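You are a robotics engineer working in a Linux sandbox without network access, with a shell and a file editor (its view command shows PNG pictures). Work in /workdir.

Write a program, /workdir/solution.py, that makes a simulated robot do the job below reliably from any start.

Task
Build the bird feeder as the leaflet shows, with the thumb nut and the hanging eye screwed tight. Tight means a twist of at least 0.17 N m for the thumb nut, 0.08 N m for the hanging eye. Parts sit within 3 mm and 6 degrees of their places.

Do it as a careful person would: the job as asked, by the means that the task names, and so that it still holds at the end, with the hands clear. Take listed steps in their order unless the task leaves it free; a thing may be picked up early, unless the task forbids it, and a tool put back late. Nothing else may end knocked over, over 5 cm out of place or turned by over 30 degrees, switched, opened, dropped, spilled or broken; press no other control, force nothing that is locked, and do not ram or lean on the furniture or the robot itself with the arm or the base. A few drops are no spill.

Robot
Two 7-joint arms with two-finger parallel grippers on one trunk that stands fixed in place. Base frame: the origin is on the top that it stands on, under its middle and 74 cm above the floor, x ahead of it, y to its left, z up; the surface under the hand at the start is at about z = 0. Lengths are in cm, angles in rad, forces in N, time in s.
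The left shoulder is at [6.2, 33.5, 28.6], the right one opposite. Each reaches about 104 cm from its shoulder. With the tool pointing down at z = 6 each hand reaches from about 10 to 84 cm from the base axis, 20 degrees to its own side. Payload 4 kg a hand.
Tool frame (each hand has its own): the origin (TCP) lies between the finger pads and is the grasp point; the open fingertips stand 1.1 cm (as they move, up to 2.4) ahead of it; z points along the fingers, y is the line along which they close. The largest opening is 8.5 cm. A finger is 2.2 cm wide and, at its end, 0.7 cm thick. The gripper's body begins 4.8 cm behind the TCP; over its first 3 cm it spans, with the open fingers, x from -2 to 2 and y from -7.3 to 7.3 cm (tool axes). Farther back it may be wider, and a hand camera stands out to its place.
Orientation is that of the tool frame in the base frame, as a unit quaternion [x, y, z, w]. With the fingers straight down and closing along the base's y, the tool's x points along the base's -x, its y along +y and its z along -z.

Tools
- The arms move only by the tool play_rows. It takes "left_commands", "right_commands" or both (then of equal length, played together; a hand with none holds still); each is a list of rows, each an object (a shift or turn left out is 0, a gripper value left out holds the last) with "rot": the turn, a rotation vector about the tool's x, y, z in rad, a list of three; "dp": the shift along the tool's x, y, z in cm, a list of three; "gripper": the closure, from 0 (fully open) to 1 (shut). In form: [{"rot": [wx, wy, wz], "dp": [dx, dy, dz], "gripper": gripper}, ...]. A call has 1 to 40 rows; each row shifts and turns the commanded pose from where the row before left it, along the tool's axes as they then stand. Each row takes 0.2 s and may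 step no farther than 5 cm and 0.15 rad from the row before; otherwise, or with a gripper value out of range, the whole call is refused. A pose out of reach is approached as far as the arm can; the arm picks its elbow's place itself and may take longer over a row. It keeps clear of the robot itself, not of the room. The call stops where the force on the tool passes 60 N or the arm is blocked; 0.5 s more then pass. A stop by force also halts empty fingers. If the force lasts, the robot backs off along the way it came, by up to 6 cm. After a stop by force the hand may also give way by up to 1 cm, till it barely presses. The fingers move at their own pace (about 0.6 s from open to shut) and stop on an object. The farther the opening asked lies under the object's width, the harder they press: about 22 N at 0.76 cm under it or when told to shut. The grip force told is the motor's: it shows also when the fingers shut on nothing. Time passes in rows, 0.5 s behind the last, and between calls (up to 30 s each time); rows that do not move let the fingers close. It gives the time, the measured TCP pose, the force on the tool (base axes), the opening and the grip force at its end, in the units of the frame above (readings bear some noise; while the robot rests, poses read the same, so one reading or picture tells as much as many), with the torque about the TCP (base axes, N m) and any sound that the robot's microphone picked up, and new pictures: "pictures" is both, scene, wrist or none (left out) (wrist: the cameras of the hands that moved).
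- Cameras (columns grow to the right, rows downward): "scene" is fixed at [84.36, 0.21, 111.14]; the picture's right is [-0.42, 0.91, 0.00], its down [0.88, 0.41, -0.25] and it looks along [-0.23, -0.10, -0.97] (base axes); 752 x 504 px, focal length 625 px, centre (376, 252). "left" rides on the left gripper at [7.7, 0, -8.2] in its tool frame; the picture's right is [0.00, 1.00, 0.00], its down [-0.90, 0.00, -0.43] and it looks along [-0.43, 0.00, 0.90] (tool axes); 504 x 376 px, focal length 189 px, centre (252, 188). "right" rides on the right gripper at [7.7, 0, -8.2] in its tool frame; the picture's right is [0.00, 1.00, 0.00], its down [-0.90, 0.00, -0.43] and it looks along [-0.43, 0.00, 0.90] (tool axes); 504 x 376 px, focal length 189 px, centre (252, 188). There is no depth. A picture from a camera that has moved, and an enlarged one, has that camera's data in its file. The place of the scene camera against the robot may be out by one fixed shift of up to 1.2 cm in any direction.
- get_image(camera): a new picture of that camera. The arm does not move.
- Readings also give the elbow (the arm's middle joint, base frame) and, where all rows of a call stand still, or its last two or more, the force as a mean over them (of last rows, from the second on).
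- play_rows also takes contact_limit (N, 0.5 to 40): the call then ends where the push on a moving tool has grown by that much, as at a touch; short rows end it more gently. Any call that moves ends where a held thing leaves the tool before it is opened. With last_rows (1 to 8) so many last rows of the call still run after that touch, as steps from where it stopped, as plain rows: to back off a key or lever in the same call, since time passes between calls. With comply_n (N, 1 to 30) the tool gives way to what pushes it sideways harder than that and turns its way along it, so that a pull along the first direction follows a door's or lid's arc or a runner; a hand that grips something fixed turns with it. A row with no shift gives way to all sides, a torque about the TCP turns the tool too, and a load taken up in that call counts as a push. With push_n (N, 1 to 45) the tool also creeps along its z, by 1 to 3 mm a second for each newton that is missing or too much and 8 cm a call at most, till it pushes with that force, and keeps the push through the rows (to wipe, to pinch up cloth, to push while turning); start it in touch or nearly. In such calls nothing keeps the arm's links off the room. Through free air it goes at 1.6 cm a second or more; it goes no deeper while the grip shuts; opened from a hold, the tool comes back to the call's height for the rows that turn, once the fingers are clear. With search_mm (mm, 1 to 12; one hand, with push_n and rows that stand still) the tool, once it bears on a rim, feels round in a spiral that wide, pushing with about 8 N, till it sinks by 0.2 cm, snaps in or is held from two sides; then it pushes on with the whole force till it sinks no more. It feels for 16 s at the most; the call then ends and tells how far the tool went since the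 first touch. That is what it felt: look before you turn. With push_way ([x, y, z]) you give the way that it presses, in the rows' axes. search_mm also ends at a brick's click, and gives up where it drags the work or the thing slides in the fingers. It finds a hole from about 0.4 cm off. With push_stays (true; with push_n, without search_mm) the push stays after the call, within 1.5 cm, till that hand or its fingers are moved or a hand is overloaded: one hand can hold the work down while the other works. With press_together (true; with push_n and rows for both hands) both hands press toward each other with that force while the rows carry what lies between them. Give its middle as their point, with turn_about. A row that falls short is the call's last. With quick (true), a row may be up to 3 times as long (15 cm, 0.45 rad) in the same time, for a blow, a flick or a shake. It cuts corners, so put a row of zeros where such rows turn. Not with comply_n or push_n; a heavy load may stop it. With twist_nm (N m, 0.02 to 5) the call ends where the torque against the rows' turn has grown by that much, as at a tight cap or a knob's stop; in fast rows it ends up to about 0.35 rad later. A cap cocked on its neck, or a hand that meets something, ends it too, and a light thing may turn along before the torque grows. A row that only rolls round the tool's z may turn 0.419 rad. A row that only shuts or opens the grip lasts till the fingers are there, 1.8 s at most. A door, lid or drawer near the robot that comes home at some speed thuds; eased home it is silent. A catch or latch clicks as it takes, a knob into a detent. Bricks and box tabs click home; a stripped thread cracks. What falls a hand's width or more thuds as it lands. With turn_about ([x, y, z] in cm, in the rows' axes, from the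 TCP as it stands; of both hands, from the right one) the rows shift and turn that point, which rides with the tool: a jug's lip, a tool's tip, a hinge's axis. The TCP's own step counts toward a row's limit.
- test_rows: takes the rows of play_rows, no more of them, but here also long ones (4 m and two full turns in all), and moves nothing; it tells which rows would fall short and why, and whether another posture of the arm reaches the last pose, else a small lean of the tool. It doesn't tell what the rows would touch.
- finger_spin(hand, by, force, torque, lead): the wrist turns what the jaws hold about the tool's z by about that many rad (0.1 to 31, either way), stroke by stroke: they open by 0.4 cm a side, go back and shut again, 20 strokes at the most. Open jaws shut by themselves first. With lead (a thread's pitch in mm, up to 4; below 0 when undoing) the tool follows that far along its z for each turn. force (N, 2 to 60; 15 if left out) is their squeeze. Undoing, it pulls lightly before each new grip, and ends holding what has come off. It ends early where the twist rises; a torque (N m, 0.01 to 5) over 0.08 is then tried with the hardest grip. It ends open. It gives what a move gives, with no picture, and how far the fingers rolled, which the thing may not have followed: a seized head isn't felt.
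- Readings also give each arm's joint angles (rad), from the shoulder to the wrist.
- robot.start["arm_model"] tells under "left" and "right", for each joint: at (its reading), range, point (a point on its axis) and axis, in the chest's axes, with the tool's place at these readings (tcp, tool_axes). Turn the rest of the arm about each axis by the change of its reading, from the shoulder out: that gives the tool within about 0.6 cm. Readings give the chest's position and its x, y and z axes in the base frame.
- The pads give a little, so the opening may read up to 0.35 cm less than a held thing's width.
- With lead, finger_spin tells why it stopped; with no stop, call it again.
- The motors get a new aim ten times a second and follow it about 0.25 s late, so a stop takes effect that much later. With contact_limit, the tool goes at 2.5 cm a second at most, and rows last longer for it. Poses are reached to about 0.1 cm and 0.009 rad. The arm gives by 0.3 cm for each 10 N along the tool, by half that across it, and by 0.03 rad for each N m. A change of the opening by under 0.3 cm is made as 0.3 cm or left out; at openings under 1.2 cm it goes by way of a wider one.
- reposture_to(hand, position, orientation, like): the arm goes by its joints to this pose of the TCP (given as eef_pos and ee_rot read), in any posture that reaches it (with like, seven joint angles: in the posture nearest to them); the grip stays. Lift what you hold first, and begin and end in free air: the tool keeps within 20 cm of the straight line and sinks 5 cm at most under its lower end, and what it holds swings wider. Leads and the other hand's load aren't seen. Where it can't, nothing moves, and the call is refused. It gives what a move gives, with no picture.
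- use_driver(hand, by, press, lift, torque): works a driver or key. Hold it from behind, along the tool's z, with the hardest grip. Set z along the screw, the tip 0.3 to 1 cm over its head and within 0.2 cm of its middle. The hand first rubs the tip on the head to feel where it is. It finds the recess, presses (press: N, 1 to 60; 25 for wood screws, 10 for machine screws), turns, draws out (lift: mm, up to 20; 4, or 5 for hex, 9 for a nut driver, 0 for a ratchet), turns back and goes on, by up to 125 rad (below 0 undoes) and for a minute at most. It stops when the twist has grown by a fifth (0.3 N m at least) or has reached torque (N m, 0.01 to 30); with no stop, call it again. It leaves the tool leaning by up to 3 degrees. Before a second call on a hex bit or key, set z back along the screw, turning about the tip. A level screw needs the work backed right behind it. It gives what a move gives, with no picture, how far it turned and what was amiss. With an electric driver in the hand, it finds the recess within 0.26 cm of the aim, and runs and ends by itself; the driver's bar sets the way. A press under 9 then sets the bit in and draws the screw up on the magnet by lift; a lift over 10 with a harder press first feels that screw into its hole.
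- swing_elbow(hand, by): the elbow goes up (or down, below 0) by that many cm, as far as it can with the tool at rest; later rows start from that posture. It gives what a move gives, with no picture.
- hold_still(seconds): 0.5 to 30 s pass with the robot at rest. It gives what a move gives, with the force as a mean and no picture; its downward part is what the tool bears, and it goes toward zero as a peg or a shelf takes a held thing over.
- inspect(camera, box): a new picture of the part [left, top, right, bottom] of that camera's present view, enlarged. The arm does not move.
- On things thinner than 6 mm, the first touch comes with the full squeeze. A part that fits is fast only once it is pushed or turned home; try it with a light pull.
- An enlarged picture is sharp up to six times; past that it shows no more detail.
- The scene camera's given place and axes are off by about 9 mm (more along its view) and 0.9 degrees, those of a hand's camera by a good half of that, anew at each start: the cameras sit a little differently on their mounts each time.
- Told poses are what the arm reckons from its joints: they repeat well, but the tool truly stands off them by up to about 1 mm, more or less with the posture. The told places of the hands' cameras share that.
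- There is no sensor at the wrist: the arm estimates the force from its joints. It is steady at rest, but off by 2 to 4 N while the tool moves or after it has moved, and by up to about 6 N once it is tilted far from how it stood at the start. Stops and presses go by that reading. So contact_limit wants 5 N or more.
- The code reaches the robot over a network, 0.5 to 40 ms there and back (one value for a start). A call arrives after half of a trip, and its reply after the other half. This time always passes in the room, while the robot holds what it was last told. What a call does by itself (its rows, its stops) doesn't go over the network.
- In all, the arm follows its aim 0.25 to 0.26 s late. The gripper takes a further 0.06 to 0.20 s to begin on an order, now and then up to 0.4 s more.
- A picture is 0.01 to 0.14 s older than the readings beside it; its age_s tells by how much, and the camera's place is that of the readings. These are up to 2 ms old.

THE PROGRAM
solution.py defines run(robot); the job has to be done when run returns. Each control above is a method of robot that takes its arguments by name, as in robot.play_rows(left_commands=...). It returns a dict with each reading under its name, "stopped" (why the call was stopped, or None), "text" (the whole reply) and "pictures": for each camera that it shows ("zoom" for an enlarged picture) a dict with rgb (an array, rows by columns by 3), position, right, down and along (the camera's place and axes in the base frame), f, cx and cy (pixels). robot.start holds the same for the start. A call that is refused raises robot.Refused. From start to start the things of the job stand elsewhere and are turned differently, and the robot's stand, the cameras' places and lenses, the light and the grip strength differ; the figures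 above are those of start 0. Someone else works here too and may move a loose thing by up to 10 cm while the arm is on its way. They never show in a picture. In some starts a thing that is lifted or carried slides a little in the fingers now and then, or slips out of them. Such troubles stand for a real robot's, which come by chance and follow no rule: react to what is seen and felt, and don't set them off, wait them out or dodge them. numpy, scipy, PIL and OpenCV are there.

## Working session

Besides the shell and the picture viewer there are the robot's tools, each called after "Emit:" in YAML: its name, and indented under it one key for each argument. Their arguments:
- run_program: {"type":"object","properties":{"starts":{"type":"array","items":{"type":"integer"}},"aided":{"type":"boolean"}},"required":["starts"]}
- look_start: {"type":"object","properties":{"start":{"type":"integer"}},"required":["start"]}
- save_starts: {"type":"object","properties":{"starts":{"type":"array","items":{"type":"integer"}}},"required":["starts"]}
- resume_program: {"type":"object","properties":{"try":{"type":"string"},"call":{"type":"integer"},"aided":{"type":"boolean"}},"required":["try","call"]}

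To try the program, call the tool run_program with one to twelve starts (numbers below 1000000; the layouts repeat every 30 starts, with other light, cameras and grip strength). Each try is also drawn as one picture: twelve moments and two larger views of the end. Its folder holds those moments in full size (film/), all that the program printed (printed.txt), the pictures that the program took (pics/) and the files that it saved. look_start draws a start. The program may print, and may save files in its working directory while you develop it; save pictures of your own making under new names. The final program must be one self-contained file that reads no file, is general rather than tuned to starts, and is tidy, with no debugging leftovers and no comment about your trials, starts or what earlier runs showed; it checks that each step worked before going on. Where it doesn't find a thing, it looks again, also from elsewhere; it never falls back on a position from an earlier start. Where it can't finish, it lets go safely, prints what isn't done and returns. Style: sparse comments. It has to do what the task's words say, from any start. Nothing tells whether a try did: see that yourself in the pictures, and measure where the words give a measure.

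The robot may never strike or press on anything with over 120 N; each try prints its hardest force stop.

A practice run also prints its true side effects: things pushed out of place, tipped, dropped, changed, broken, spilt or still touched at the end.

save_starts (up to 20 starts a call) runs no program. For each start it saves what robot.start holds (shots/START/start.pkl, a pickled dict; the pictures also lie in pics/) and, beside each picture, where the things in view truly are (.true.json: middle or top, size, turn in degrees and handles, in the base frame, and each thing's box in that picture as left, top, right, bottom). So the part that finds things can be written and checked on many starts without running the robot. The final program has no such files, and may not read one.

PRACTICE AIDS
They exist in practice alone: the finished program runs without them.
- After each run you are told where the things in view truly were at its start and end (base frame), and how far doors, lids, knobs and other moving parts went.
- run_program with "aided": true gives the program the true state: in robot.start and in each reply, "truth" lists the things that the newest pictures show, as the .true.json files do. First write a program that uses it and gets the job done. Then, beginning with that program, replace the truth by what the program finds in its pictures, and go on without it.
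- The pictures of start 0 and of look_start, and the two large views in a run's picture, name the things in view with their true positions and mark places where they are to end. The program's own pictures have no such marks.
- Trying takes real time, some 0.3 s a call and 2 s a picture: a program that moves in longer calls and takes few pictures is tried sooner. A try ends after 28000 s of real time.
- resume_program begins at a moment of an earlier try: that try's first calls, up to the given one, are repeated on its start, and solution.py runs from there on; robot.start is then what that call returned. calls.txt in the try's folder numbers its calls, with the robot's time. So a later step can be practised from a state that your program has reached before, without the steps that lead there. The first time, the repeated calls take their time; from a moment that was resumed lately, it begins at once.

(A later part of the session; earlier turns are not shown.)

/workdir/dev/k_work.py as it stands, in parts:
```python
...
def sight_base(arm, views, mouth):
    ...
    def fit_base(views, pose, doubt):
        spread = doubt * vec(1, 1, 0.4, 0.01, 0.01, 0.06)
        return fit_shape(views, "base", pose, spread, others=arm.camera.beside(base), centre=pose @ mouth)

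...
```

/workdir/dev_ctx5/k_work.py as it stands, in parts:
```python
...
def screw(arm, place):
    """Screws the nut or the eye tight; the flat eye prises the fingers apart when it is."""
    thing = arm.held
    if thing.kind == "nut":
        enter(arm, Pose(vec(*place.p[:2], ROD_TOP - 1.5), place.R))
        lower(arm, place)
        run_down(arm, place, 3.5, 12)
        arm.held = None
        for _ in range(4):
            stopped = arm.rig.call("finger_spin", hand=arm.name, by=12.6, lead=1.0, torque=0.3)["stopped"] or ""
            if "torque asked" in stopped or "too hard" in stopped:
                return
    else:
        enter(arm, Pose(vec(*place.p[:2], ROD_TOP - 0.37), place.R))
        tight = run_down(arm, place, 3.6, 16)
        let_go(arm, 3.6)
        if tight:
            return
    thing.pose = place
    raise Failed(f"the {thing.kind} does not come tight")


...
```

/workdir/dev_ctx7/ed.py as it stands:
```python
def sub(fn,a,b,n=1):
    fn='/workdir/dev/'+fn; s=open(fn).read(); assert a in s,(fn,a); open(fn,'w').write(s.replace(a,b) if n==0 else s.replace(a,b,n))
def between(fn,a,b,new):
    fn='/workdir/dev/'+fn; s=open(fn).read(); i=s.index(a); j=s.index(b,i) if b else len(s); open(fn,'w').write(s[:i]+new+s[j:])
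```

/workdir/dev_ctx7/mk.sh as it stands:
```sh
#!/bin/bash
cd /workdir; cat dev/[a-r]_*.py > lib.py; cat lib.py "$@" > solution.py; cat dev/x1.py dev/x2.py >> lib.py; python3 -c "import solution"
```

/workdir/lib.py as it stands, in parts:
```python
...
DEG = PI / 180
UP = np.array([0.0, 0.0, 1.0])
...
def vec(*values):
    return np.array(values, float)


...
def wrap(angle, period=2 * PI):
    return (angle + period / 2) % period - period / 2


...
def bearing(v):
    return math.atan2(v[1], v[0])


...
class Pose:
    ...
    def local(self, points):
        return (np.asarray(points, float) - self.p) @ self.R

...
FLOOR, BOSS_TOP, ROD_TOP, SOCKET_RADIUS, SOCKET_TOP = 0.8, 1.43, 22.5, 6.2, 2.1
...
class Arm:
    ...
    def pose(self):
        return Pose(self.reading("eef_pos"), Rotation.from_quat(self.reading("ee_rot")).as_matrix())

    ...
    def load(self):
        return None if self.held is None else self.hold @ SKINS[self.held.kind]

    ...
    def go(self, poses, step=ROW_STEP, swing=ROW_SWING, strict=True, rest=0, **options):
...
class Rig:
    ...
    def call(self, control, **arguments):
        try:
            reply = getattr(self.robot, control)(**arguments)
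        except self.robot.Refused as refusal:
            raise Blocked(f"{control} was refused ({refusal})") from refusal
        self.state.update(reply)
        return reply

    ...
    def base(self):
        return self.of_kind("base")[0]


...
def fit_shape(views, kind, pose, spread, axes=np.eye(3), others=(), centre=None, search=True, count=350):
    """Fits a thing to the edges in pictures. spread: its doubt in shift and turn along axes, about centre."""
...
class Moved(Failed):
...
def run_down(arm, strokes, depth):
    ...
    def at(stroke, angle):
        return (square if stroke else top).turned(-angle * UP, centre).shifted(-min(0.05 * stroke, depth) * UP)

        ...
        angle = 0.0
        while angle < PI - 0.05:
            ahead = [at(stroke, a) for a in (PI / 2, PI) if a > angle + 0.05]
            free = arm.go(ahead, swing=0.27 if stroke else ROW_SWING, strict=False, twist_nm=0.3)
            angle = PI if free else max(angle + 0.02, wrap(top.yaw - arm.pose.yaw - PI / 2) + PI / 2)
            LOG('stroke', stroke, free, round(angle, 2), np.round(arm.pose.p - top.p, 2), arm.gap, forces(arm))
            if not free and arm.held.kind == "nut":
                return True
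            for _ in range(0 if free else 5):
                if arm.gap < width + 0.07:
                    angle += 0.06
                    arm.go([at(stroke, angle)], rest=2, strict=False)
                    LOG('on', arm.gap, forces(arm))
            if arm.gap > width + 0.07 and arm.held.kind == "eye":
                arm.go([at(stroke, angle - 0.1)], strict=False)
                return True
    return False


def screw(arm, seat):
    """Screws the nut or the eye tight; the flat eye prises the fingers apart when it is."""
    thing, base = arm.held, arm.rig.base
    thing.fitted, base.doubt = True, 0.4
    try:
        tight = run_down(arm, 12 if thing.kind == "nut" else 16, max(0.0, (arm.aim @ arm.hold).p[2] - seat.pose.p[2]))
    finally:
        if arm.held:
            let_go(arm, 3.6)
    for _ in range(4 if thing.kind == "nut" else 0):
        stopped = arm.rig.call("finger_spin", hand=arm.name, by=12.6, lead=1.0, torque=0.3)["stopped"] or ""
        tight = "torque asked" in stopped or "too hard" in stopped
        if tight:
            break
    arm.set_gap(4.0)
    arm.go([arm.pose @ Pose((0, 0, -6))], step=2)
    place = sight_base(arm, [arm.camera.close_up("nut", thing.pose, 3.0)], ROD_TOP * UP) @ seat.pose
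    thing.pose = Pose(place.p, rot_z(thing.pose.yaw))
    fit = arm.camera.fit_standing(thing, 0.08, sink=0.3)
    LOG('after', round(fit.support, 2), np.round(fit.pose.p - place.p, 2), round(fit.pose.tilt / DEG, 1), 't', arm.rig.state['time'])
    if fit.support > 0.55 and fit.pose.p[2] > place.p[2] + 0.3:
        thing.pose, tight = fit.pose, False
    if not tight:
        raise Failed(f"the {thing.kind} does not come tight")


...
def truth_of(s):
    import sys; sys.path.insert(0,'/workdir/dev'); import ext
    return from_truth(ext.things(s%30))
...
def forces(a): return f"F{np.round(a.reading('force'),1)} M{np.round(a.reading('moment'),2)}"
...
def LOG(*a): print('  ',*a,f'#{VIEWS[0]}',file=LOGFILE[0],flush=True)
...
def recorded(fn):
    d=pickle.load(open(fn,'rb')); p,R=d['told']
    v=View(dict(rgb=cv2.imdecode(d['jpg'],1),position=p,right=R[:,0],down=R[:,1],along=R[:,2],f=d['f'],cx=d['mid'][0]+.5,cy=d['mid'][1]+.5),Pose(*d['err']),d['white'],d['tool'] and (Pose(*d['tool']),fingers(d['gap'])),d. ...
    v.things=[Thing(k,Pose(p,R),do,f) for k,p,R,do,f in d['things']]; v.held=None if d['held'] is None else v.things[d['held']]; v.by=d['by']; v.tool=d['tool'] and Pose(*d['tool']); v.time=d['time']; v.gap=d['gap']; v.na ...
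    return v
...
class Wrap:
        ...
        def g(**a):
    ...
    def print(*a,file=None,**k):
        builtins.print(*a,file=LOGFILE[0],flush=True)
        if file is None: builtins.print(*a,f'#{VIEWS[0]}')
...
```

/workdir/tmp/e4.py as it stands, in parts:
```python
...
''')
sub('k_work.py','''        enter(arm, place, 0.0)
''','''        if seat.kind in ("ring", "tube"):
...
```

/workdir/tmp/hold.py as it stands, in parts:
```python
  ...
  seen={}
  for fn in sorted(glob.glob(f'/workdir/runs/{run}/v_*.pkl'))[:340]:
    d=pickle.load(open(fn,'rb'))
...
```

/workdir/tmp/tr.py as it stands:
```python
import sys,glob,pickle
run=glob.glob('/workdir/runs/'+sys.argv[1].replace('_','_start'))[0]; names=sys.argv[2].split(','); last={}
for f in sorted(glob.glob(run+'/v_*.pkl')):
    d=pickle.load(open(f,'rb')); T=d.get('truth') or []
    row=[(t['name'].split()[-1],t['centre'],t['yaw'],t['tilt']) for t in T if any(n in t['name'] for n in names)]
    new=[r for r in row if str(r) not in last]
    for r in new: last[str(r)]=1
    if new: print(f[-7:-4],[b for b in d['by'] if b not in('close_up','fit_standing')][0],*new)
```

```bash
cd /workdir; for s in 29 21 6 13 7; do echo == $s; python3 tmp/tr.py 035_$s base | cut -c1-120; done; awk '/TAKE nut/{f=1} f' runs/035_start29/log.txt | cut -c1-170 | grep -v "hop\|loose\|hold" | head -70
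```

```text
== 29
001 complete ('base', [23.1, 24.3, 11.3], -162.0, 0)
223 screw ('base', [23.2, 24.4, 11.3], -163.0, 0)
248 screw ('base', [23.2, 24.1, 11.3], -179.0, 0)
== 21
001 complete ('base', [38.7, -10.6, 11.3], -82.0, 0)
198 screw ('base', [38.6, -10.5, 11.3], -83.0, 0)
241 screw ('base', [38.4, -10.5, 11.3], -97.0, 0)
== 6
001 complete ('base', [50.9, -9.8, 11.3], -118.0, 0)
225 screw ('base', [50.9, -9.8, 11.3], -119.0, 0)
254 screw ('base', [50.8, -9.8, 11.3], -129.0, 0)
== 13
001 complete ('base', [46.9, -4.9, 11.3], -92.0, 0)
255 screw ('base', [46.9, -4.8, 11.3], -96.0, 0)
== 7
001 complete ('base', [45.0, -9.9, 11.3], 59.0, 0)
239 screw ('base', [44.9, -9.9, 11.3], 54.0, 0)
   TAKE nut left [10. 46.  1.] False 1.0 595.0 #200
   closed 2.48 0.64 [-0.03 -0.    0.01] #205
   -- call 502 t 611.2 #206
   LAY [48. 54.  0.] 0 #206
   -- call 513 t 623.9 #210
   TAKE nut left [48. 54.  1.] False 1.0 623.9 #211
   closed 2.48 0.92 [0.01 0.05 0.04] #216
   -- call 527 t 634.9 #217
   base 0.91 [ 0.146 -0.029 -0.124] #219
   rod 0.4 [-0.037 -0.016  0.   ] #219
   base 0.9 [-0.004 -0.001 -0.131] #221
   rod 0.93 [-0.085  0.006  0.004] #221
   lower [ 0.07 -0.01 -0.14] [-1.2  0.   0.5] #221
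   lower [-0.1   0.03  0.57] [-1.1 -0.4  0.2] #222
   stroke 0 True 3.14 [-0.43  0.39  0.01] 2.48 F[-3.7 -4.5 -0.5] M[ 0.12 -0.04  0.03] #222
   stroke 1 True 3.14 [-0.33  0.28 -0.02] 2.48 F[-6.7  1.7  1.2] M[ 0.01 -0.25  0.04] #222
   stroke 2 True 3.14 [-0.32  0.27 -0.05] 2.48 F[-5.6 -0.3  1.1] M[ 0.27 -0.27  0.06] #222
   stroke 3 True 3.14 [-0.32  0.3  -0.11] 2.48 F[-5.7 -0.4  0.8] M[ 0.22 -0.27 -0.01] #222
   stroke 4 True 3.14 [-0.27  0.21 -0.2 ] 2.44 F[-5.7 -2.7  1. ] M[ 0.13 -0.31  0.04] #222
   stroke 5 True 3.14 [-0.27  0.24 -0.21] 2.44 F[-6.4 -3.   2.7] M[ 0.24 -0.37  0.02] #222
   stroke 6 True 3.14 [-0.29  0.26 -0.26] 2.44 F[-5.1 -2.7  1.3] M[ 0.18 -0.32 -0.13] #222
   stroke 7 True 3.14 [-0.25  0.24 -0.31] 2.31 F[-4.2 -3.8  1. ] M[ 0.19 -0.32  0.03] #222
   stroke 8 True 3.14 [-0.3   0.27 -0.4 ] 2.31 F[-4.2  0.5  1.7] M[ 0.13 -0.06 -0.04] #222
   stroke 9 True 3.14 [-0.33  0.33 -0.35] 2.28 F[-4.9 -0.4  0.4] M[ 0.03 -0.21  0.03] #222
   stroke 10 True 3.14 [-0.3   0.28 -0.36] 2.31 F[-6.1  0.7  0.1] M[ 0.08 -0.33 -0.01] #222
   stopped: stopped in row 12 (left hand): the torque grew by the amount asked; the commanded pose is now the measured one #222
   stroke 11 False 3.13 [-0.32  0.3  -0.32] 2.31 F[-0.7  0.6  2. ] M[ 0.07 -0.17 -0.21] #222
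   stopped: the twist at the wrist rose to the torque asked for #222
   base 1.0 [ 0.056  0.071 -0.135] #223
   rod 0.38 [-0.03   0.014  0.002] #223
   after 0.82 [-0.04  0.02  0.06] 0.0 t 795.5 #224
   -- call 611 t 795.5 #224
   TAKE eye left [40. 66.  1.] False 1.0 795.5 #225
   closed 2.77 0.96 [0.06 0.   0.13] #230
   -- call 625 t 811.9 #231
   LAY [48. 54.  0.] 0 #231
   -- call 636 t 827.1 #235
   TAKE eye left [48. 54.  1.] False 1.0 827.1 #236
   closed 0.56 0.85 [ 0.02 -0.14  0.01] #241
   -- call 650 t 838.8 #242
   base 0.98 [ 0.011 -0.055 -0.123] #244
   rod 0.3 [-0.028  0.024  0.001] #244
   base 0.97 [-0.    -0.    -0.108] #246
   rod 0.61 [-0.054  0.026  0.003] #246
   lower [-0.05  0.02  0.08] [-0.2  0.1  0.7] #246
   stroke 0 True 3.14 [0.   0.04 0.01] 0.56 F[ 3. -1.  0.] M[ 0.07  0.01 -0.07] #247
   stroke 1 True 3.14 [-0.03  0.03 -0.12] 0.56 F[-2.3 -4.3 -0.1] M[ 0.12 -0.31 -0.05] #247
   stroke 2 True 3.14 [-0.02  0.01 -0.16] 0.56 F[0.4 2.2 0.6] M[ 0.14 -0.27 -0.03] #247
   stroke 3 True 3.14 [-0.04  0.03 -0.16] 0.56 F[-1.9 -1.8  1.5] M[ 0.22 -0.3  -0.04] #247
   stroke 4 True 3.14 [-0.04  0.03 -0.28] 0.56 F[-0.6 -1.3 -2.4] M[ 0.33 -0.31  0.01] #247
   stroke 5 True 3.14 [-0.01  0.04 -0.29] 0.56 F[-0.4 -1.  -3.4] M[ 0.23 -0.22 -0.05] #247
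   stroke 6 True 3.14 [-0.06 -0.   -0.29] 0.56 F[-3.4 -0.5  0. ] M[ 0.21 -0.14 -0.11] #247
   stroke 7 True 3.14 [-0.05  0.01 -0.36] 0.56 F[-1.  -0.9 -2.3] M[ 0.25 -0.36 -0.09] #247
   stopped: stopped in row 2 (left hand): the torque grew by the amount asked; the commanded pose is now the measured one #247
   stroke 8 False 0.03 [-0.1   0.06 -0.26] 0.56 F[-3.1 -0.5  0.5] M[ 0.08 -0.22 -0.25] #247
   on 0.56 F[-5.7  1.4  2.4] M[ 0.12 -0.18  0.02] #247
   on 0.56 F[-6.3  2.2  2.7] M[ 0.12 -0.27 -0.02] #247
   on 0.56 F[-6.   1.1  2.2] M[ 0.17 -0.1  -0.02] #247
   on 0.56 F[-5.5  0.6  1.5] M[ 0.22 -0.14  0.21] #247
   on 0.59 F[-3.  -0.5  0.7] M[ 0.17 -0.2   0.5 ] #247
   stroke 8 True 3.14 [ 0.09 -0.08 -0.24] 0.59 F[-1.3 -0.5  1.3] M[ 0.17 -0.17  0.44] #247
   stopped: stopped in row 2 (left hand): the torque grew by the amount asked; the commanded pose is now the measured one #247
   stroke 9 False 0.03 [-0.16 -0.   -0.24] 0.56 F[-4.3 -0.2  2.3] M[ 0.18 -0.1  -0.11] #247
   on 0.56 F[-7.   1.7  2.8] M[ 0.21 -0.02  0.05] #247
   on 0.56 F[-5.7  2.5  2.2] M[0.25 0.01 0.09] #247
   on 0.56 F[0.4 5.  0.9] M[-0.01 -0.1  -0.04] #247
   on 0.56 F[0.7 2.3 0.8] M[-0.03 -0.19  0.33] #247
   on 0.59 F[-1.1 -0.7  1.3] M[ 0.09 -0.17  0.55] #247
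   stroke 9 True 3.14 [ 0.16 -0.03 -0.26] 0.59 F[-0.7 -0.6  0.2] M[ 0.15 -0.34  0.57] #247
   stopped: stopped in row 2 (left hand): the torque grew by the amount asked; the commanded pose is now the measured one #247
```

```bash
cd /workdir; tail -42 runs/035_start29/log.txt | cut -c1-150 | grep -v stopped; for s in 21 6 13 22 25 9 7; do echo == $s; grep -v stopped runs/035_start$s/log.txt | tail -14 | grep "stroke\|on \|after"| cut -c1-150; done
```

```text
   base 0.98 [ 0.011 -0.055 -0.123] #244
   rod 0.3 [-0.028  0.024  0.001] #244
   hold 1.0 [-0.04  0.   -0.01] [-0.  -0.3  0. ] 0.56 #245
   base 0.97 [-0.    -0.    -0.108] #246
   rod 0.61 [-0.054  0.026  0.003] #246
   lower [-0.05  0.02  0.08] [-0.2  0.1  0.7] #246
   hold 1.0 [0.01 0.   0.  ] [ 0.  0. -0.] 0.56 #247
   stroke 0 True 3.14 [0.   0.04 0.01] 0.56 F[ 3. -1.  0.] M[ 0.07  0.01 -0.07] #247
   stroke 1 True 3.14 [-0.03  0.03 -0.12] 0.56 F[-2.3 -4.3 -0.1] M[ 0.12 -0.31 -0.05] #247
   stroke 2 True 3.14 [-0.02  0.01 -0.16] 0.56 F[0.4 2.2 0.6] M[ 0.14 -0.27 -0.03] #247
   stroke 3 True 3.14 [-0.04  0.03 -0.16] 0.56 F[-1.9 -1.8  1.5] M[ 0.22 -0.3  -0.04] #247
   stroke 4 True 3.14 [-0.04  0.03 -0.28] 0.56 F[-0.6 -1.3 -2.4] M[ 0.33 -0.31  0.01] #247
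   stroke 5 True 3.14 [-0.01  0.04 -0.29] 0.56 F[-0.4 -1.  -3.4] M[ 0.23 -0.22 -0.05] #247
   stroke 6 True 3.14 [-0.06 -0.   -0.29] 0.56 F[-3.4 -0.5  0. ] M[ 0.21 -0.14 -0.11] #247
   stroke 7 True 3.14 [-0.05  0.01 -0.36] 0.56 F[-1.  -0.9 -2.3] M[ 0.25 -0.36 -0.09] #247
   stroke 8 False 0.03 [-0.1   0.06 -0.26] 0.56 F[-3.1 -0.5  0.5] M[ 0.08 -0.22 -0.25] #247
   on 0.56 F[-5.7  1.4  2.4] M[ 0.12 -0.18  0.02] #247
   on 0.56 F[-6.3  2.2  2.7] M[ 0.12 -0.27 -0.02] #247
   on 0.56 F[-6.   1.1  2.2] M[ 0.17 -0.1  -0.02] #247
   on 0.56 F[-5.5  0.6  1.5] M[ 0.22 -0.14  0.21] #247
   on 0.59 F[-3.  -0.5  0.7] M[ 0.17 -0.2   0.5 ] #247
   stroke 8 True 3.14 [ 0.09 -0.08 -0.24] 0.59 F[-1.3 -0.5  1.3] M[ 0.17 -0.17  0.44] #247
   stroke 9 False 0.03 [-0.16 -0.   -0.24] 0.56 F[-4.3 -0.2  2.3] M[ 0.18 -0.1  -0.11] #247
   on 0.56 F[-7.   1.7  2.8] M[ 0.21 -0.02  0.05] #247
   on 0.56 F[-5.7  2.5  2.2] M[0.25 0.01 0.09] #247
   on 0.56 F[0.4 5.  0.9] M[-0.01 -0.1  -0.04] #247
   on 0.56 F[0.7 2.3 0.8] M[-0.03 -0.19  0.33] #247
   on 0.59 F[-1.1 -0.7  1.3] M[ 0.09 -0.17  0.55] #247
   stroke 9 True 3.14 [ 0.16 -0.03 -0.26] 0.59 F[-0.7 -0.6  0.2] M[ 0.15 -0.34  0.57] #247
   stroke 10 False 0.08 [-0.06  0.05 -0.22] 0.56 F[-4.1  1.2  1.7] M[ 0.06 -0.38 -0.12] #247
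   on 0.56 F[-5.7  4.   2.9] M[ 0.05 -0.25 -0.02] #247
   on 0.56 F[-3.9  3.7  2.3] M[ 0.11 -0.45 -0.04] #247
   on 0.59 F[-2.6  1.9  2.1] M[ 0.07 -0.33  0.45] #247
   on 0.59 F[-1.9 -0.9  0.8] M[ 0.17 -0.32  0.46] #247
   on 0.73 F[-1.3 -0.5  1.1] M[ 0.1  -0.23  0.69] #247
   base 0.96 [-0.083 -0.231 -0.082] #248
   rod 0.15 [-0.002  0.009 -0.   ] #248
   after 0.95 [-0.05  0.06 -0.06] 0.0 t 988.4 #249
The feeder is built.
== 21
   stroke 3 True 3.14 [ 0.07  0.07 -0.21] 0.56 F[ 2.  -3.7 -0.4] M[0.05 0.39 0.13] #240
   stroke 4 True 3.14 [ 0.03  0.04 -0.26] 0.56 F[-0.1 -3.5  0.8] M[-0.16  0.32  0.24] #240
   stroke 5 True 3.14 [ 0.04  0.03 -0.32] 0.56 F[ 0.  -3.   0.5] M[0.09 0.   0.24] #240
   stroke 6 True 3.14 [ 0.12  0.06 -0.38] 0.56 F[ 2.3 -1.2  0.8] M[-0.09 -0.04  0.14] #240
   stroke 7 True 3.14 [-0.06  0.08 -0.39] 0.56 F[-0.8 -3.1  0.8] M[0.02 0.24 0.27] #240
   stroke 8 False 0.1 [-0.01  0.02 -0.35] 0.56 F[-1.2 -1.9  0.7] M[ 0.1   0.41 -0.1 ] #240
   on 0.56 F[-1.9 -3.2  0.9] M[0.19 0.46 0.2 ] #240
   on 0.56 F[-1.4 -3.9  1.2] M[0.12 0.39 0.2 ] #240
   on 0.6 F[-1.9 -2.8  0.5] M[0.16 0.15 0.69] #240
   on 0.72 F[-2.3 -1.1 -0.8] M[0.08 0.19 0.72] #240
   after 0.98 [-0.02  0.05 -0.07] 0.0 t 873.4 #242
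== 6
   stroke 2 True 3.14 [ 0.14  0.13 -0.2 ] 0.56 F[-1.2 -2.  -1.6] M[-0.3  -0.22 -0.05] #253
   stroke 3 True 3.14 [ 0.1   0.13 -0.23] 0.56 F[-1.  -3.2 -0.3] M[-0.08 -0.21  0.07] #253
   stroke 4 True 3.14 [ 0.15  0.14 -0.39] 0.56 F[ 0.6 -1.4 -0.8] M[-0.01 -0.05 -0.03] #253
   stroke 5 True 3.14 [ 0.16  0.18 -0.42] 0.56 F[ 3.5 -0.7 -0.2] M[-0.23 -0.4  -0.19] #253
   stroke 6 True 3.14 [ 0.2   0.16 -0.42] 0.56 F[0.8 2.3 1. ] M[-0.3  -0.41  0.11] #253
   stroke 7 True 3.14 [ 0.06  0.01 -0.47] 0.56 F[ 1.4 -1.4 -0.9] M[-0.07 -0.19  0.17] #253
   stroke 8 False 0.07 [-0.09  0.19 -0.38] 0.56 F[-2.8  0.1  0.2] M[-0.14  0.1  -0.1 ] #253
   on 0.56 F[-5.9  4.   0.4] M[-0.19 -0.11 -0.21] #253
   on 0.6 F[-1.2  4.4 -0.4] M[-0.45 -0.05  0.29] #253
   on 0.68 F[-1.   3.2  0. ] M[-0.28  0.21  0.35] #253
   after 0.96 [-0.03  0.06 -0.05] 0.0 t 887.6 #255
== 13
   stroke 0 True 3.14 [ 0.05 -0.09 -0.03] 0.56 F[-0.7 -1.   1.1] M[ 0.2  -0.01  0.09] #254
   stroke 1 True 3.14 [ 0.01 -0.03 -0.15] 0.56 F[-2.9 -3.1  0.5] M[ 0.54 -0.08  0.11] #254
   stroke 2 True 3.14 [-0.02 -0.02 -0.15] 0.56 F[-4.4 -4.   0.7] M[ 0.44 -0.05  0.01] #254
   stroke 3 True 3.14 [ 0.03 -0.04 -0.24] 0.56 F[-4.3 -3.7  0.2] M[ 0.28 -0.09  0.04] #254
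   stroke 4 True 3.14 [ 0.05 -0.03 -0.28] 0.56 F[-4.4 -1.4 -0.1] M[0.39 0.12 0.16] #254
   stroke 5 True 3.14 [ 0.07 -0.03 -0.32] 0.56 F[-4.6 -2.4  2.1] M[ 0.21 -0.21  0.05] #254
   stroke 6 True 3.14 [ 0.05 -0.03 -0.32] 0.56 F[-5.1 -1.7 -1. ] M[ 0.21 -0.02  0.02] #254
   stroke 7 True 3.14 [ 0.15  0.13 -0.26] 0.56 F[-5.4  0.1 -0.8] M[ 0.45 -0.23  0.02] #254
   stroke 8 False 0.07 [ 0.2   0.14 -0.27] 0.61 F[ 0.9 -4.3  0.3] M[ 0.45 -0.06  0.46] #254
   on 0.67 F[ 2.2 -1.9 -0.5] M[ 0.27 -0.07  0.37] #254
   after 0.97 [-0.   -0.01 -0.02] 0.0 t 956.2 #256
== 22
   stroke 4 True 3.14 [ 0.07 -0.08 -0.4 ] 0.55 F[ 2.1  0.3 -0.8] M[-0.33 -0.34 -0.02] #240
   stroke 5 True 3.14 [ 0.1  -0.1  -0.42] 0.55 F[3.5 1.1 0.8] M[-0.32 -0.2  -0.08] #240
   stroke 6 True 3.14 [ 0.06 -0.1  -0.38] 0.55 F[ 3.2  1.  -0.5] M[-0.26 -0.22 -0.15] #240
   stroke 7 True 3.14 [ 0.03 -0.14 -0.44] 0.55 F[3.2 0.6 2.1] M[-0.37  0.05  0.09] #240
   stroke 8 False 0.08 [-0.18 -0.04 -0.4 ] 0.66 F[-2.5  0.2  0.5] M[-0.14  0.09  0.26] #240
   after 0.97 [ 0.05 -0.03 -0.09] 0.0 t 844.9 #242
== 25
   stroke 0 True 3.14 [ 0.07 -0.02 -0.  ] 0.56 F[-1.1 -4.9 -1.2] M[0.13 0.09 0.09] #261
   stroke 1 True 3.14 [ 0.05 -0.04 -0.14] 0.56 F[ 1.  -3.9  0.3] M[0.05 0.04 0.11] #261
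   stroke 2 True 3.14 [ 0.02 -0.01 -0.16] 0.56 F[-0.9 -0.6  0.2] M[0.1  0.   0.07] #261
   stroke 3 True 3.14 [ 0.01 -0.02 -0.24] 0.56 F[-1.2 -0.7 -1.9] M[ 0.13 -0.09  0.02] #261
   stroke 4 True 3.14 [ 0.01 -0.01 -0.3 ] 0.56 F[-2.3 -0.1  0.2] M[0.08 0.18 0.07] #261
   stroke 5 True 3.14 [-0.    0.01 -0.28] 0.56 F[-3.2 -0.9  0.7] M[ 0.34  0.09 -0.03] #261
   stroke 6 True 3.14 [ 0.02 -0.03 -0.32] 0.56 F[-2.8  1.2  2.1] M[ 0.1  -0.14  0.17] #261
   stroke 7 True 3.14 [-0.01 -0.   -0.31] 0.56 F[-2.9 -0.2 -1.4] M[0.1  0.12 0.16] #261
   stroke 8 False 0.04 [-0.04  0.07 -0.35] 0.6 F[-1.8  0.3  0.1] M[ 0.02 -0.04  0.45] #261
   on 0.72 F[-2.5  0.4  0.4] M[ 0.24 -0.01  0.67] #261
   after 0.97 [-0.07 -0.04 -0.03] 0.0 t 973.6 #263
== 9
   stroke 5 True 3.14 [ 0.15 -0.02 -0.24] 0.56 F[ 2.8 -1.9 -0.9] M[ 0.01  0.19 -0.14] #243
   stroke 6 True 3.14 [ 0.15 -0.01 -0.18] 0.56 F[ 1.2 -1.9 -1.8] M[-0.29  0.09  0.05] #243
   stroke 7 False 3.08 [ 0.14  0.01 -0.21] 0.56 F[ 1.2 -0.8 -0.9] M[-0.22  0.09 -0.07] #243
   on 0.56 F[ 1.5  1.8 -2.1] M[-0.41  0.03  0.15] #243
   on 0.64 F[ 1.5  0.7 -1.6] M[-0.25  0.07  0.69] #243
   after 1.0 [-0.01 -0.01 -0.07] 0.0 t 1088.8 #245
== 7
   stroke 5 True 3.14 [ 0.02  0.03 -0.42] 0.56 F[ 0.3  3.9 -1.1] M[0.01 0.32 0.04] #238
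   stroke 6 True 3.14 [-0.01  0.07 -0.43] 0.56 F[ 0.   2.3 -1.1] M[0.07 0.15 0.04] #238
   stroke 7 True 3.14 [-0.01  0.04 -0.47] 0.56 F[-1.1  3.5  0.9] M[-0.26  0.25  0.25] #238
   stroke 8 False 0.03 [ 0.04 -0.02 -0.39] 0.56 F[-0.1  0.4 -0.4] M[-0.03  0.38  0.14] #238
   on 0.56 F[-0.7  1.2 -0.5] M[-0.09  0.62  0.33] #238
   on 0.65 F[ 0.1  0.5 -0.8] M[-0.1   0.45  0.7 ] #238
   after 0.94 [ 0.01  0.05 -0.01] 0.0 t 919.6 #240
```

```bash
cd /workdir; python3 - <<'EOF'
import glob,re
for f in sorted(glob.glob('runs/03[0-9]_start*/log.txt')+glob.glob('runs/02[5-9]_start*/log.txt')):
    out=[];eye=False
    for l in open(f):
        m=re.match(r'\s+stroke (\d+) (\w+) (\S+) \[.*?\] (\S+) F\[.*?\] M\[(.*?)\]',l)
        if m and float(m[4])<1.2:
            out.append(f"{'|' if m[2]=='True' else m[1]+'X@'+m[3]+':'}{m[4][2:]}/{float(m[5].split()[2]):.1f}")
        m=re.match(r'\s+on (\S+) F\[.*?\] M\[(.*?)\]',l)
        if m and float(m[1])<1.2: out.append(f"+{m[1][2:]}/{float(m[2].split()[2]):.1f}")
    if out: print(f[5:-8],' '.join(out))
EOF
python3 - <<'EOF'
import glob,re
for f in sorted(glob.glob('/workdir/runs/03[0-9]_start*/log.txt')):
    out=[]
    for l in open(f):
        m=re.match(r'\s+stroke (\d+) (\w+) (\S+) \[.*?\] (\S+) F\[.*?\] M\[(.*?)\]',l)
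        if m and float(m[4])>1.2:
            out.append(f"{'|' if m[2]=='True' else m[1]+'X@'+m[3]+':'}{float(m[5].split()[2]):.1f}")
        if 'stopped' in l and 'row' not in l: out.append(l.strip()[9:70])
    if out: print(f[14:-8],' '.join(out))
EOF
```

```text
026_start3 |56/0.2 |56/0.0 |56/0.0 |56/0.2 |56/0.1 5X@1.77:56/0.0 +56/0.0 +56/0.1 +56/0.1 +56/0.2 +56/0.1 |56/-0.1 |56/0.1 7X@1.62:56/0.1 +56/0.1 +56/0.1 +56/-0.0 +56/0.1 +56/0.0 |56/0.3 8X@0.06:56/0.2 +56/0.1 +59/0.3 +66/0.3
031_start10 |57/0.1 |57/0.1 |57/0.1 |57/0.2 |57/-0.0 |57/0.2 |57/0.1 |57/0.1 8X@0.25:57/0.0 +57/0.1 +57/0.1 +57/0.3 +65/0.6
031_start4 |57/0.1 |57/0.1 |57/-0.1 |57/0.0 |57/-0.0 |57/-0.0 |57/0.0 |57/0.2 8X@0.06:57/0.3 +68/0.7
031_start8 |55/0.3 |55/0.1 |55/0.1 3X@2.49:55/0.3 +55/0.2 +55/0.2 +55/0.1 +55/0.1 +55/0.1 |55/0.1 |55/0.1 |55/0.3 |55/0.1 |55/0.3 8X@0.03:55/0.1 +55/0.3 +55/0.4 +63/1.0
032_start2 |56/-0.1 |56/0.1 |56/-0.0 |56/-0.1 |56/0.0 |56/-0.2 6X@1.6:56/0.0 +56/0.0 +56/-0.0 +56/-0.0 +56/-0.1 +56/-0.1 |56/0.1
033_start1 |55/0.1 |55/0.1 |55/-0.0 |55/0.0 |55/0.1 |55/-0.1 |55/-0.0 |55/0.1 8X@0.04:65/0.4
033_start11 |55/0.1 |55/-0.1 |55/-0.1 |55/-0.0 |55/0.0 |55/-0.0 |55/0.0 |55/-0.1 6X@2.13:55/0.2 +67/0.3
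034_start16 |56/0.0 |56/-0.1 |56/-0.3 |56/-0.1 |56/-0.1 |56/-0.1 |56/-0.2 |56/-0.0 8X@0.16:56/0.1 +6/0.2 +72/0.4
035_start13 |56/0.1 |56/0.1 |56/0.0 |56/0.0 |56/0.2 |56/0.1 |56/0.0 |56/0.0 8X@0.07:61/0.5 +67/0.4
035_start21 |56/0.1 |56/0.1 |56/0.1 |56/0.1 |56/0.2 |56/0.2 |56/0.1 |56/0.3 8X@0.1:56/-0.1 +56/0.2 +56/0.2 +6/0.7 +72/0.7
035_start22 |55/0.1 |55/-0.1 |55/-0.1 |55/-0.2 |55/-0.0 |55/-0.1 |55/-0.1 |55/0.1 8X@0.08:66/0.3
035_start25 |56/0.1 |56/0.1 |56/0.1 |56/0.0 |56/0.1 |56/-0.0 |56/0.2 |56/0.2 8X@0.04:6/0.5 +72/0.7
035_start29 |56/-0.1 |56/-0.1 |56/-0.0 |56/-0.0 |56/0.0 |56/-0.1 |56/-0.1 |56/-0.1 8X@0.03:56/-0.2 +56/0.0 +56/-0.0 +56/-0.0 +56/0.2 +59/0.5 |59/0.4 9X@0.03:56/-0.1 +56/0.1 +56/0.1 +56/-0.0 +56/0.3 +59/0.6 |59/0.6 10X@0.08:56/-0.1 +56/-0.0 +56/-0.0 +59/0.5 +59/0.5 +73/0.7
035_start6 |56/-0.1 |56/0.1 |56/-0.1 |56/0.1 |56/-0.0 |56/-0.2 |56/0.1 |56/0.2 8X@0.07:56/-0.1 +56/-0.2 +6/0.3 +68/0.3
035_start7 |56/0.0 |56/0.0 |56/-0.1 |56/-0.1 |56/0.1 |56/0.0 |56/0.0 |56/0.2 8X@0.03:56/0.1 +56/0.3 +65/0.7
035_start9 |56/-0.1 1X@0.48:56/0.1 +56/0.1 +56/0.0 +56/0.0 +56/-0.1 +56/-0.1 |56/0.1 2X@0.86:56/0.1 +56/0.1 +56/0.0 +56/-0.0 +56/0.0 +56/0.0 |56/-0.1 |56/0.1 |56/-0.1 |56/-0.1 |56/0.1 7X@3.08:56/-0.1 +56/0.1 +64/0.7
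031_start10 |0.1 |0.2 |0.0 |0.1 |0.0 |-0.0 |0.0 |0.1 |0.0 |-0.0 |0.1 |0.2 the twist at the wrist rose to the torque asked for #223
031_start4 |-0.2 |0.1 |0.0 |0.1 |-0.1 |0.1 |-0.0 |-0.0 |-0.1 |-0.1 |0.0 |0.0 the twist at the wrist rose to the torque asked for #213
031_start5 |-0.1 |-0.1 |-0.1 |-0.1 |-0.1 |0.0 |0.0 |-0.0 |-0.1 |0.0 |0.1 |-0.1 the twist at the wrist rose to the torque asked for #220
031_start8 |0.2 |0.0 |0.1 |0.1 |0.2 5X@0.68:0.1 the twist at the wrist rose to the torque asked for #252
032_start2 |-0.0 |-0.0 |0.1 |0.1 |-0.1 |-0.1 |-0.1 |0.1 |-0.1 9X@1.96:0.1 the twist at the wrist rose to the torque asked for #212 |0.2
032_start5 |-0.0 |-0.0 |-0.1 |0.1 |0.1 |0.0 |0.0 |0.0 |-0.1 |0.0 |-0.0 |0.2 the twist at the wrist rose to the torque asked for #223
033_start1 |-0.0 |-0.1 |0.1 |-0.1 |0.0 |-0.1 |-0.1 |0.1 |-0.0 |0.0 |0.0 |0.1 the twist at the wrist rose to the torque asked for #290
033_start11 |-0.0 |-0.1 |-0.1 |-0.0 |-0.1 |-0.1 |-0.1 |-0.1 |-0.1 |-0.1 |0.1 |0.1 the twist at the wrist rose to the torque asked for #242
034_start16 |-0.2 |-0.1 |-0.1 |-0.0 |-0.2 |-0.1 |-0.1 |0.0 |-0.0 |0.1 |-0.1 |0.0 the twist at the wrist rose to the torque asked for #321
034_start21 |0.3 |0.2 |0.0 |0.2 |0.2 |0.1 6X@1.07:0.2 the twist at the wrist rose to the torque asked for #243
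035_start13 0X@0.8:0.0 the twist at the wrist rose to the torque asked for #213
035_start21 |0.1 |0.2 |0.1 |0.1 |0.1 |0.1 |0.2 |-0.0 |0.1 |0.2 |0.0 |0.2 the twist at the wrist rose to the torque asked for #197
035_start22 |-0.1 |0.0 |-0.0 |-0.1 |-0.1 |-0.1 |0.0 |-0.2 |-0.0 |-0.0 |-0.1 11X@3.13:-0.1 the twist at the wrist rose to the torque asked for #213
035_start25 |0.1 |0.1 |0.2 |0.1 |-0.1 |0.1 |0.1 |0.1 |0.2 |0.1 |0.2 |0.2 the twist at the wrist rose to the torque asked for #225
035_start29 |0.0 |0.0 |0.1 |-0.0 |0.0 |0.0 |-0.1 |0.0 |-0.0 |0.0 |-0.0 11X@3.13:-0.2 the twist at the wrist rose to the torque asked for #222
035_start6 |0.1 |-0.1 |-0.1 |-0.2 |-0.2 |-0.1 |-0.0 |-0.1 |0.0 |-0.1 |-0.0 |0.3 the twist at the wrist rose to the torque asked for #224
035_start7 |0.0 |-0.1 |0.0 |0.0 |0.0 |-0.1 |-0.1 |0.0 |-0.2 |-0.1 |0.1 |0.2 the twist at the wrist rose to the torque asked for #207
035_start9 |-0.0 |-0.0 |-0.1 |0.1 |0.0 |-0.1 |-0.1 |-0.2 |-0.2 |-0.1 |-0.2 11X@2.7:-0.1 the twist at the wrist rose to the torque asked for #216
```

```bash
cd /workdir; cat > tmp/e5.py <<'EOF'
import sys; sys.path.insert(0,'/workdir/dev')
from ed import *
sub('k_work.py','''            for _ in range(0 if free else 5):
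                if arm.gap < width + 0.07:
                    angle += 0.06
                    arm.go([at(stroke, angle)], rest=2, strict=False)
                    LOG('on', arm.gap, forces(arm))
            if arm.gap > width + 0.07 and arm.held.kind == "eye":
                arm.go([at(stroke, angle - 0.1)], strict=False)
                return True
''','''            for _ in range(0 if free else 6):
                prised = arm.gap > width + 0.025
                angle += 0.03 if prised else 0.06
                arm.go([at(stroke, angle)], rest=2, strict=False)
                LOG('on', arm.gap, forces(arm))
                if prised and arm.gap > width + 0.025:
                    return True
            if arm.gap > width + 0.025 and arm.held.kind == "eye":
                return True
''')
sub('k_work.py','''    for _ in range(4 if thing.kind == "nut" else 0):
        stopped = arm.rig.call("finger_spin", hand=arm.name, by=12.6, lead=1.0, torque=0.3)["stopped"] or ""
        tight = "torque asked" in stopped or "too hard" in stopped
        if tight:
            break
''','''    if thing.kind == "nut":
        tight = spin_tight(arm)
''')
sub('k_work.py','''def screw(arm, seat):''','''def spin_tight(arm):
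    """Tightens the nut till the twist has risen twice in a row; tells whether it did."""
    firm = 0
    for _ in range(6):
        reply = arm.rig.call("finger_spin", hand=arm.name, by=12.6, lead=1.0, torque=0.3)
        LOG('spin', ' | '.join(line for line in reply['text'].splitlines() if not line.startswith(('left', 'right', 'chest'))))
        firm = firm + 1 if any(word in (reply["stopped"] or "") for word in ("torque asked", "too hard")) else 0
        if firm == 2:
            return True
    return False


def screw(arm, seat):''')
EOF
python3 tmp/e5.py; bash dev/mk.sh dev/x1.py dev/x2.py dev/t_all.py
cat > tmp/yaw.py <<'EOF'
import sys,glob; sys.path[:0]=['/workdir','/workdir/dev']
from lib import *
for run in sys.argv[1:]:
    fs=sorted(glob.glob('/workdir/runs/'+run.replace('_','_start')+'/v_*.pkl')); D=[pickle.load(open(f,'rb')) for f in fs]; true=None; row=[]
    for k,d in enumerate(D[:-1]):
        true=next((t['yaw'] for t in d['truth'] or [] if 'base' in t['name']),true)
        if d['by'][0]=='line_up' and D[k+1]['by'][0]=='line_up' and d['things'][d['held']][0]=='ring':
            V=[recorded(fs[k]),recorded(fs[k+1])]; T=V[0].things; base=[t for t in T if t.kind=='base'][0]; O=[t for t in T if t is not base]
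            r=[]
            for y in (.06,.2):
                f=fit_shape(V,'base',base.pose,.2*vec(1,1,.4,.01,.01,y),others=O,centre=base.pose@(ROD_TOP*UP)); r.append(round(wrap(f.pose.yaw/DEG-true,90),1))
            ys=[]
            for p in [t for t in T if t.kind=='perch']:
                q=Pose(f.pose@base.pose.local(p.pose.p),p.pose.R); g=fit_shape(V[:1],'perch',q,vec(.2,.2,.05,.01,.01,.04),others=[t for t in T if t is not p])
                if g.count>40: ys.append(round(wrap(bearing(g.pose.p-f.pose.p)/DEG-45-true,90),1))
            row.append((k+1,round(wrap(base.pose.yaw/DEG-true,90),1),r,ys))
    print(run,*row,sep='\n   ')
EOF
OMP_NUM_THREADS=1 python3 tmp/yaw.py 035_25 035_29 035_6 035_13 035_22 035_7 035_9 035_21
```

```text
035_25
   (124, -0.0, [0.0, 0.0], [0.0, 0.1])
   (148, -2.0, [-2.2, 0.3], [0.3, 0.3])
   (175, -2.2, [-2.2, 0.3], [0.3, 0.2])
035_29
   (137, -0.1, [-0.0, -0.0], [-0.1, -0.4, -0.1])
   (168, -0.1, [-0.1, -0.1], [-0.0, -0.4, -0.1])
035_6
   (143, -0.5, [-0.4, -0.4], [-0.7, -0.7, -0.5])
   (171, -0.4, [-0.4, -0.4], [-0.7, -0.7, -0.4])
035_13
   (142, 0.2, [0.1, 0.1], [-0.3, 0.1])
   (168, 0.1, [0.1, 0.1], [-0.2, 0.1])
035_22
   (139, -0.3, [-0.3, -0.3], [-0.3, -0.3, -0.7])
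   (169, -0.4, [-0.3, -0.4], [-0.3, -0.4, -0.7])
035_7
   (133, 0.2, [0.2, 0.2], [-0.1, 0.5, -0.2])
   (164, 0.3, [0.2, 0.1], [-0.1, 0.4, -0.3])
035_9
   (133, 0.1, [0.2, 0.2], [-0.1, 0.1, 0.3])
   (159, 0.2, [0.3, 0.3], [0.3, 0.0, 0.4])
035_21
   (122, -0.2, [-0.2, -0.1], [-0.5, 0.3, -0.2])
   (153, -0.1, [-0.3, -0.3], [-0.7, 0.1, -0.3])
```

```bash
cd /workdir; python3 - <<'EOF'
import sys; sys.path.insert(0,'/workdir/dev')
from ed import *
sub('k_work.py','vec(1, 1, 0.4, 0.01, 0.01, 0.06)','vec(1, 1, 0.4, 0.01, 0.01, 0.22)')
EOF
bash dev/mk.sh dev/x1.py dev/x2.py dev/t_all.py; df -h /workdir | tail -1; free -g | head -2
```

```text
/dev/vda        252G  8.3G   73G  11% /
               total        used        free      shared  buff/cache   available
Mem:               3           0           3           0           0           3
```

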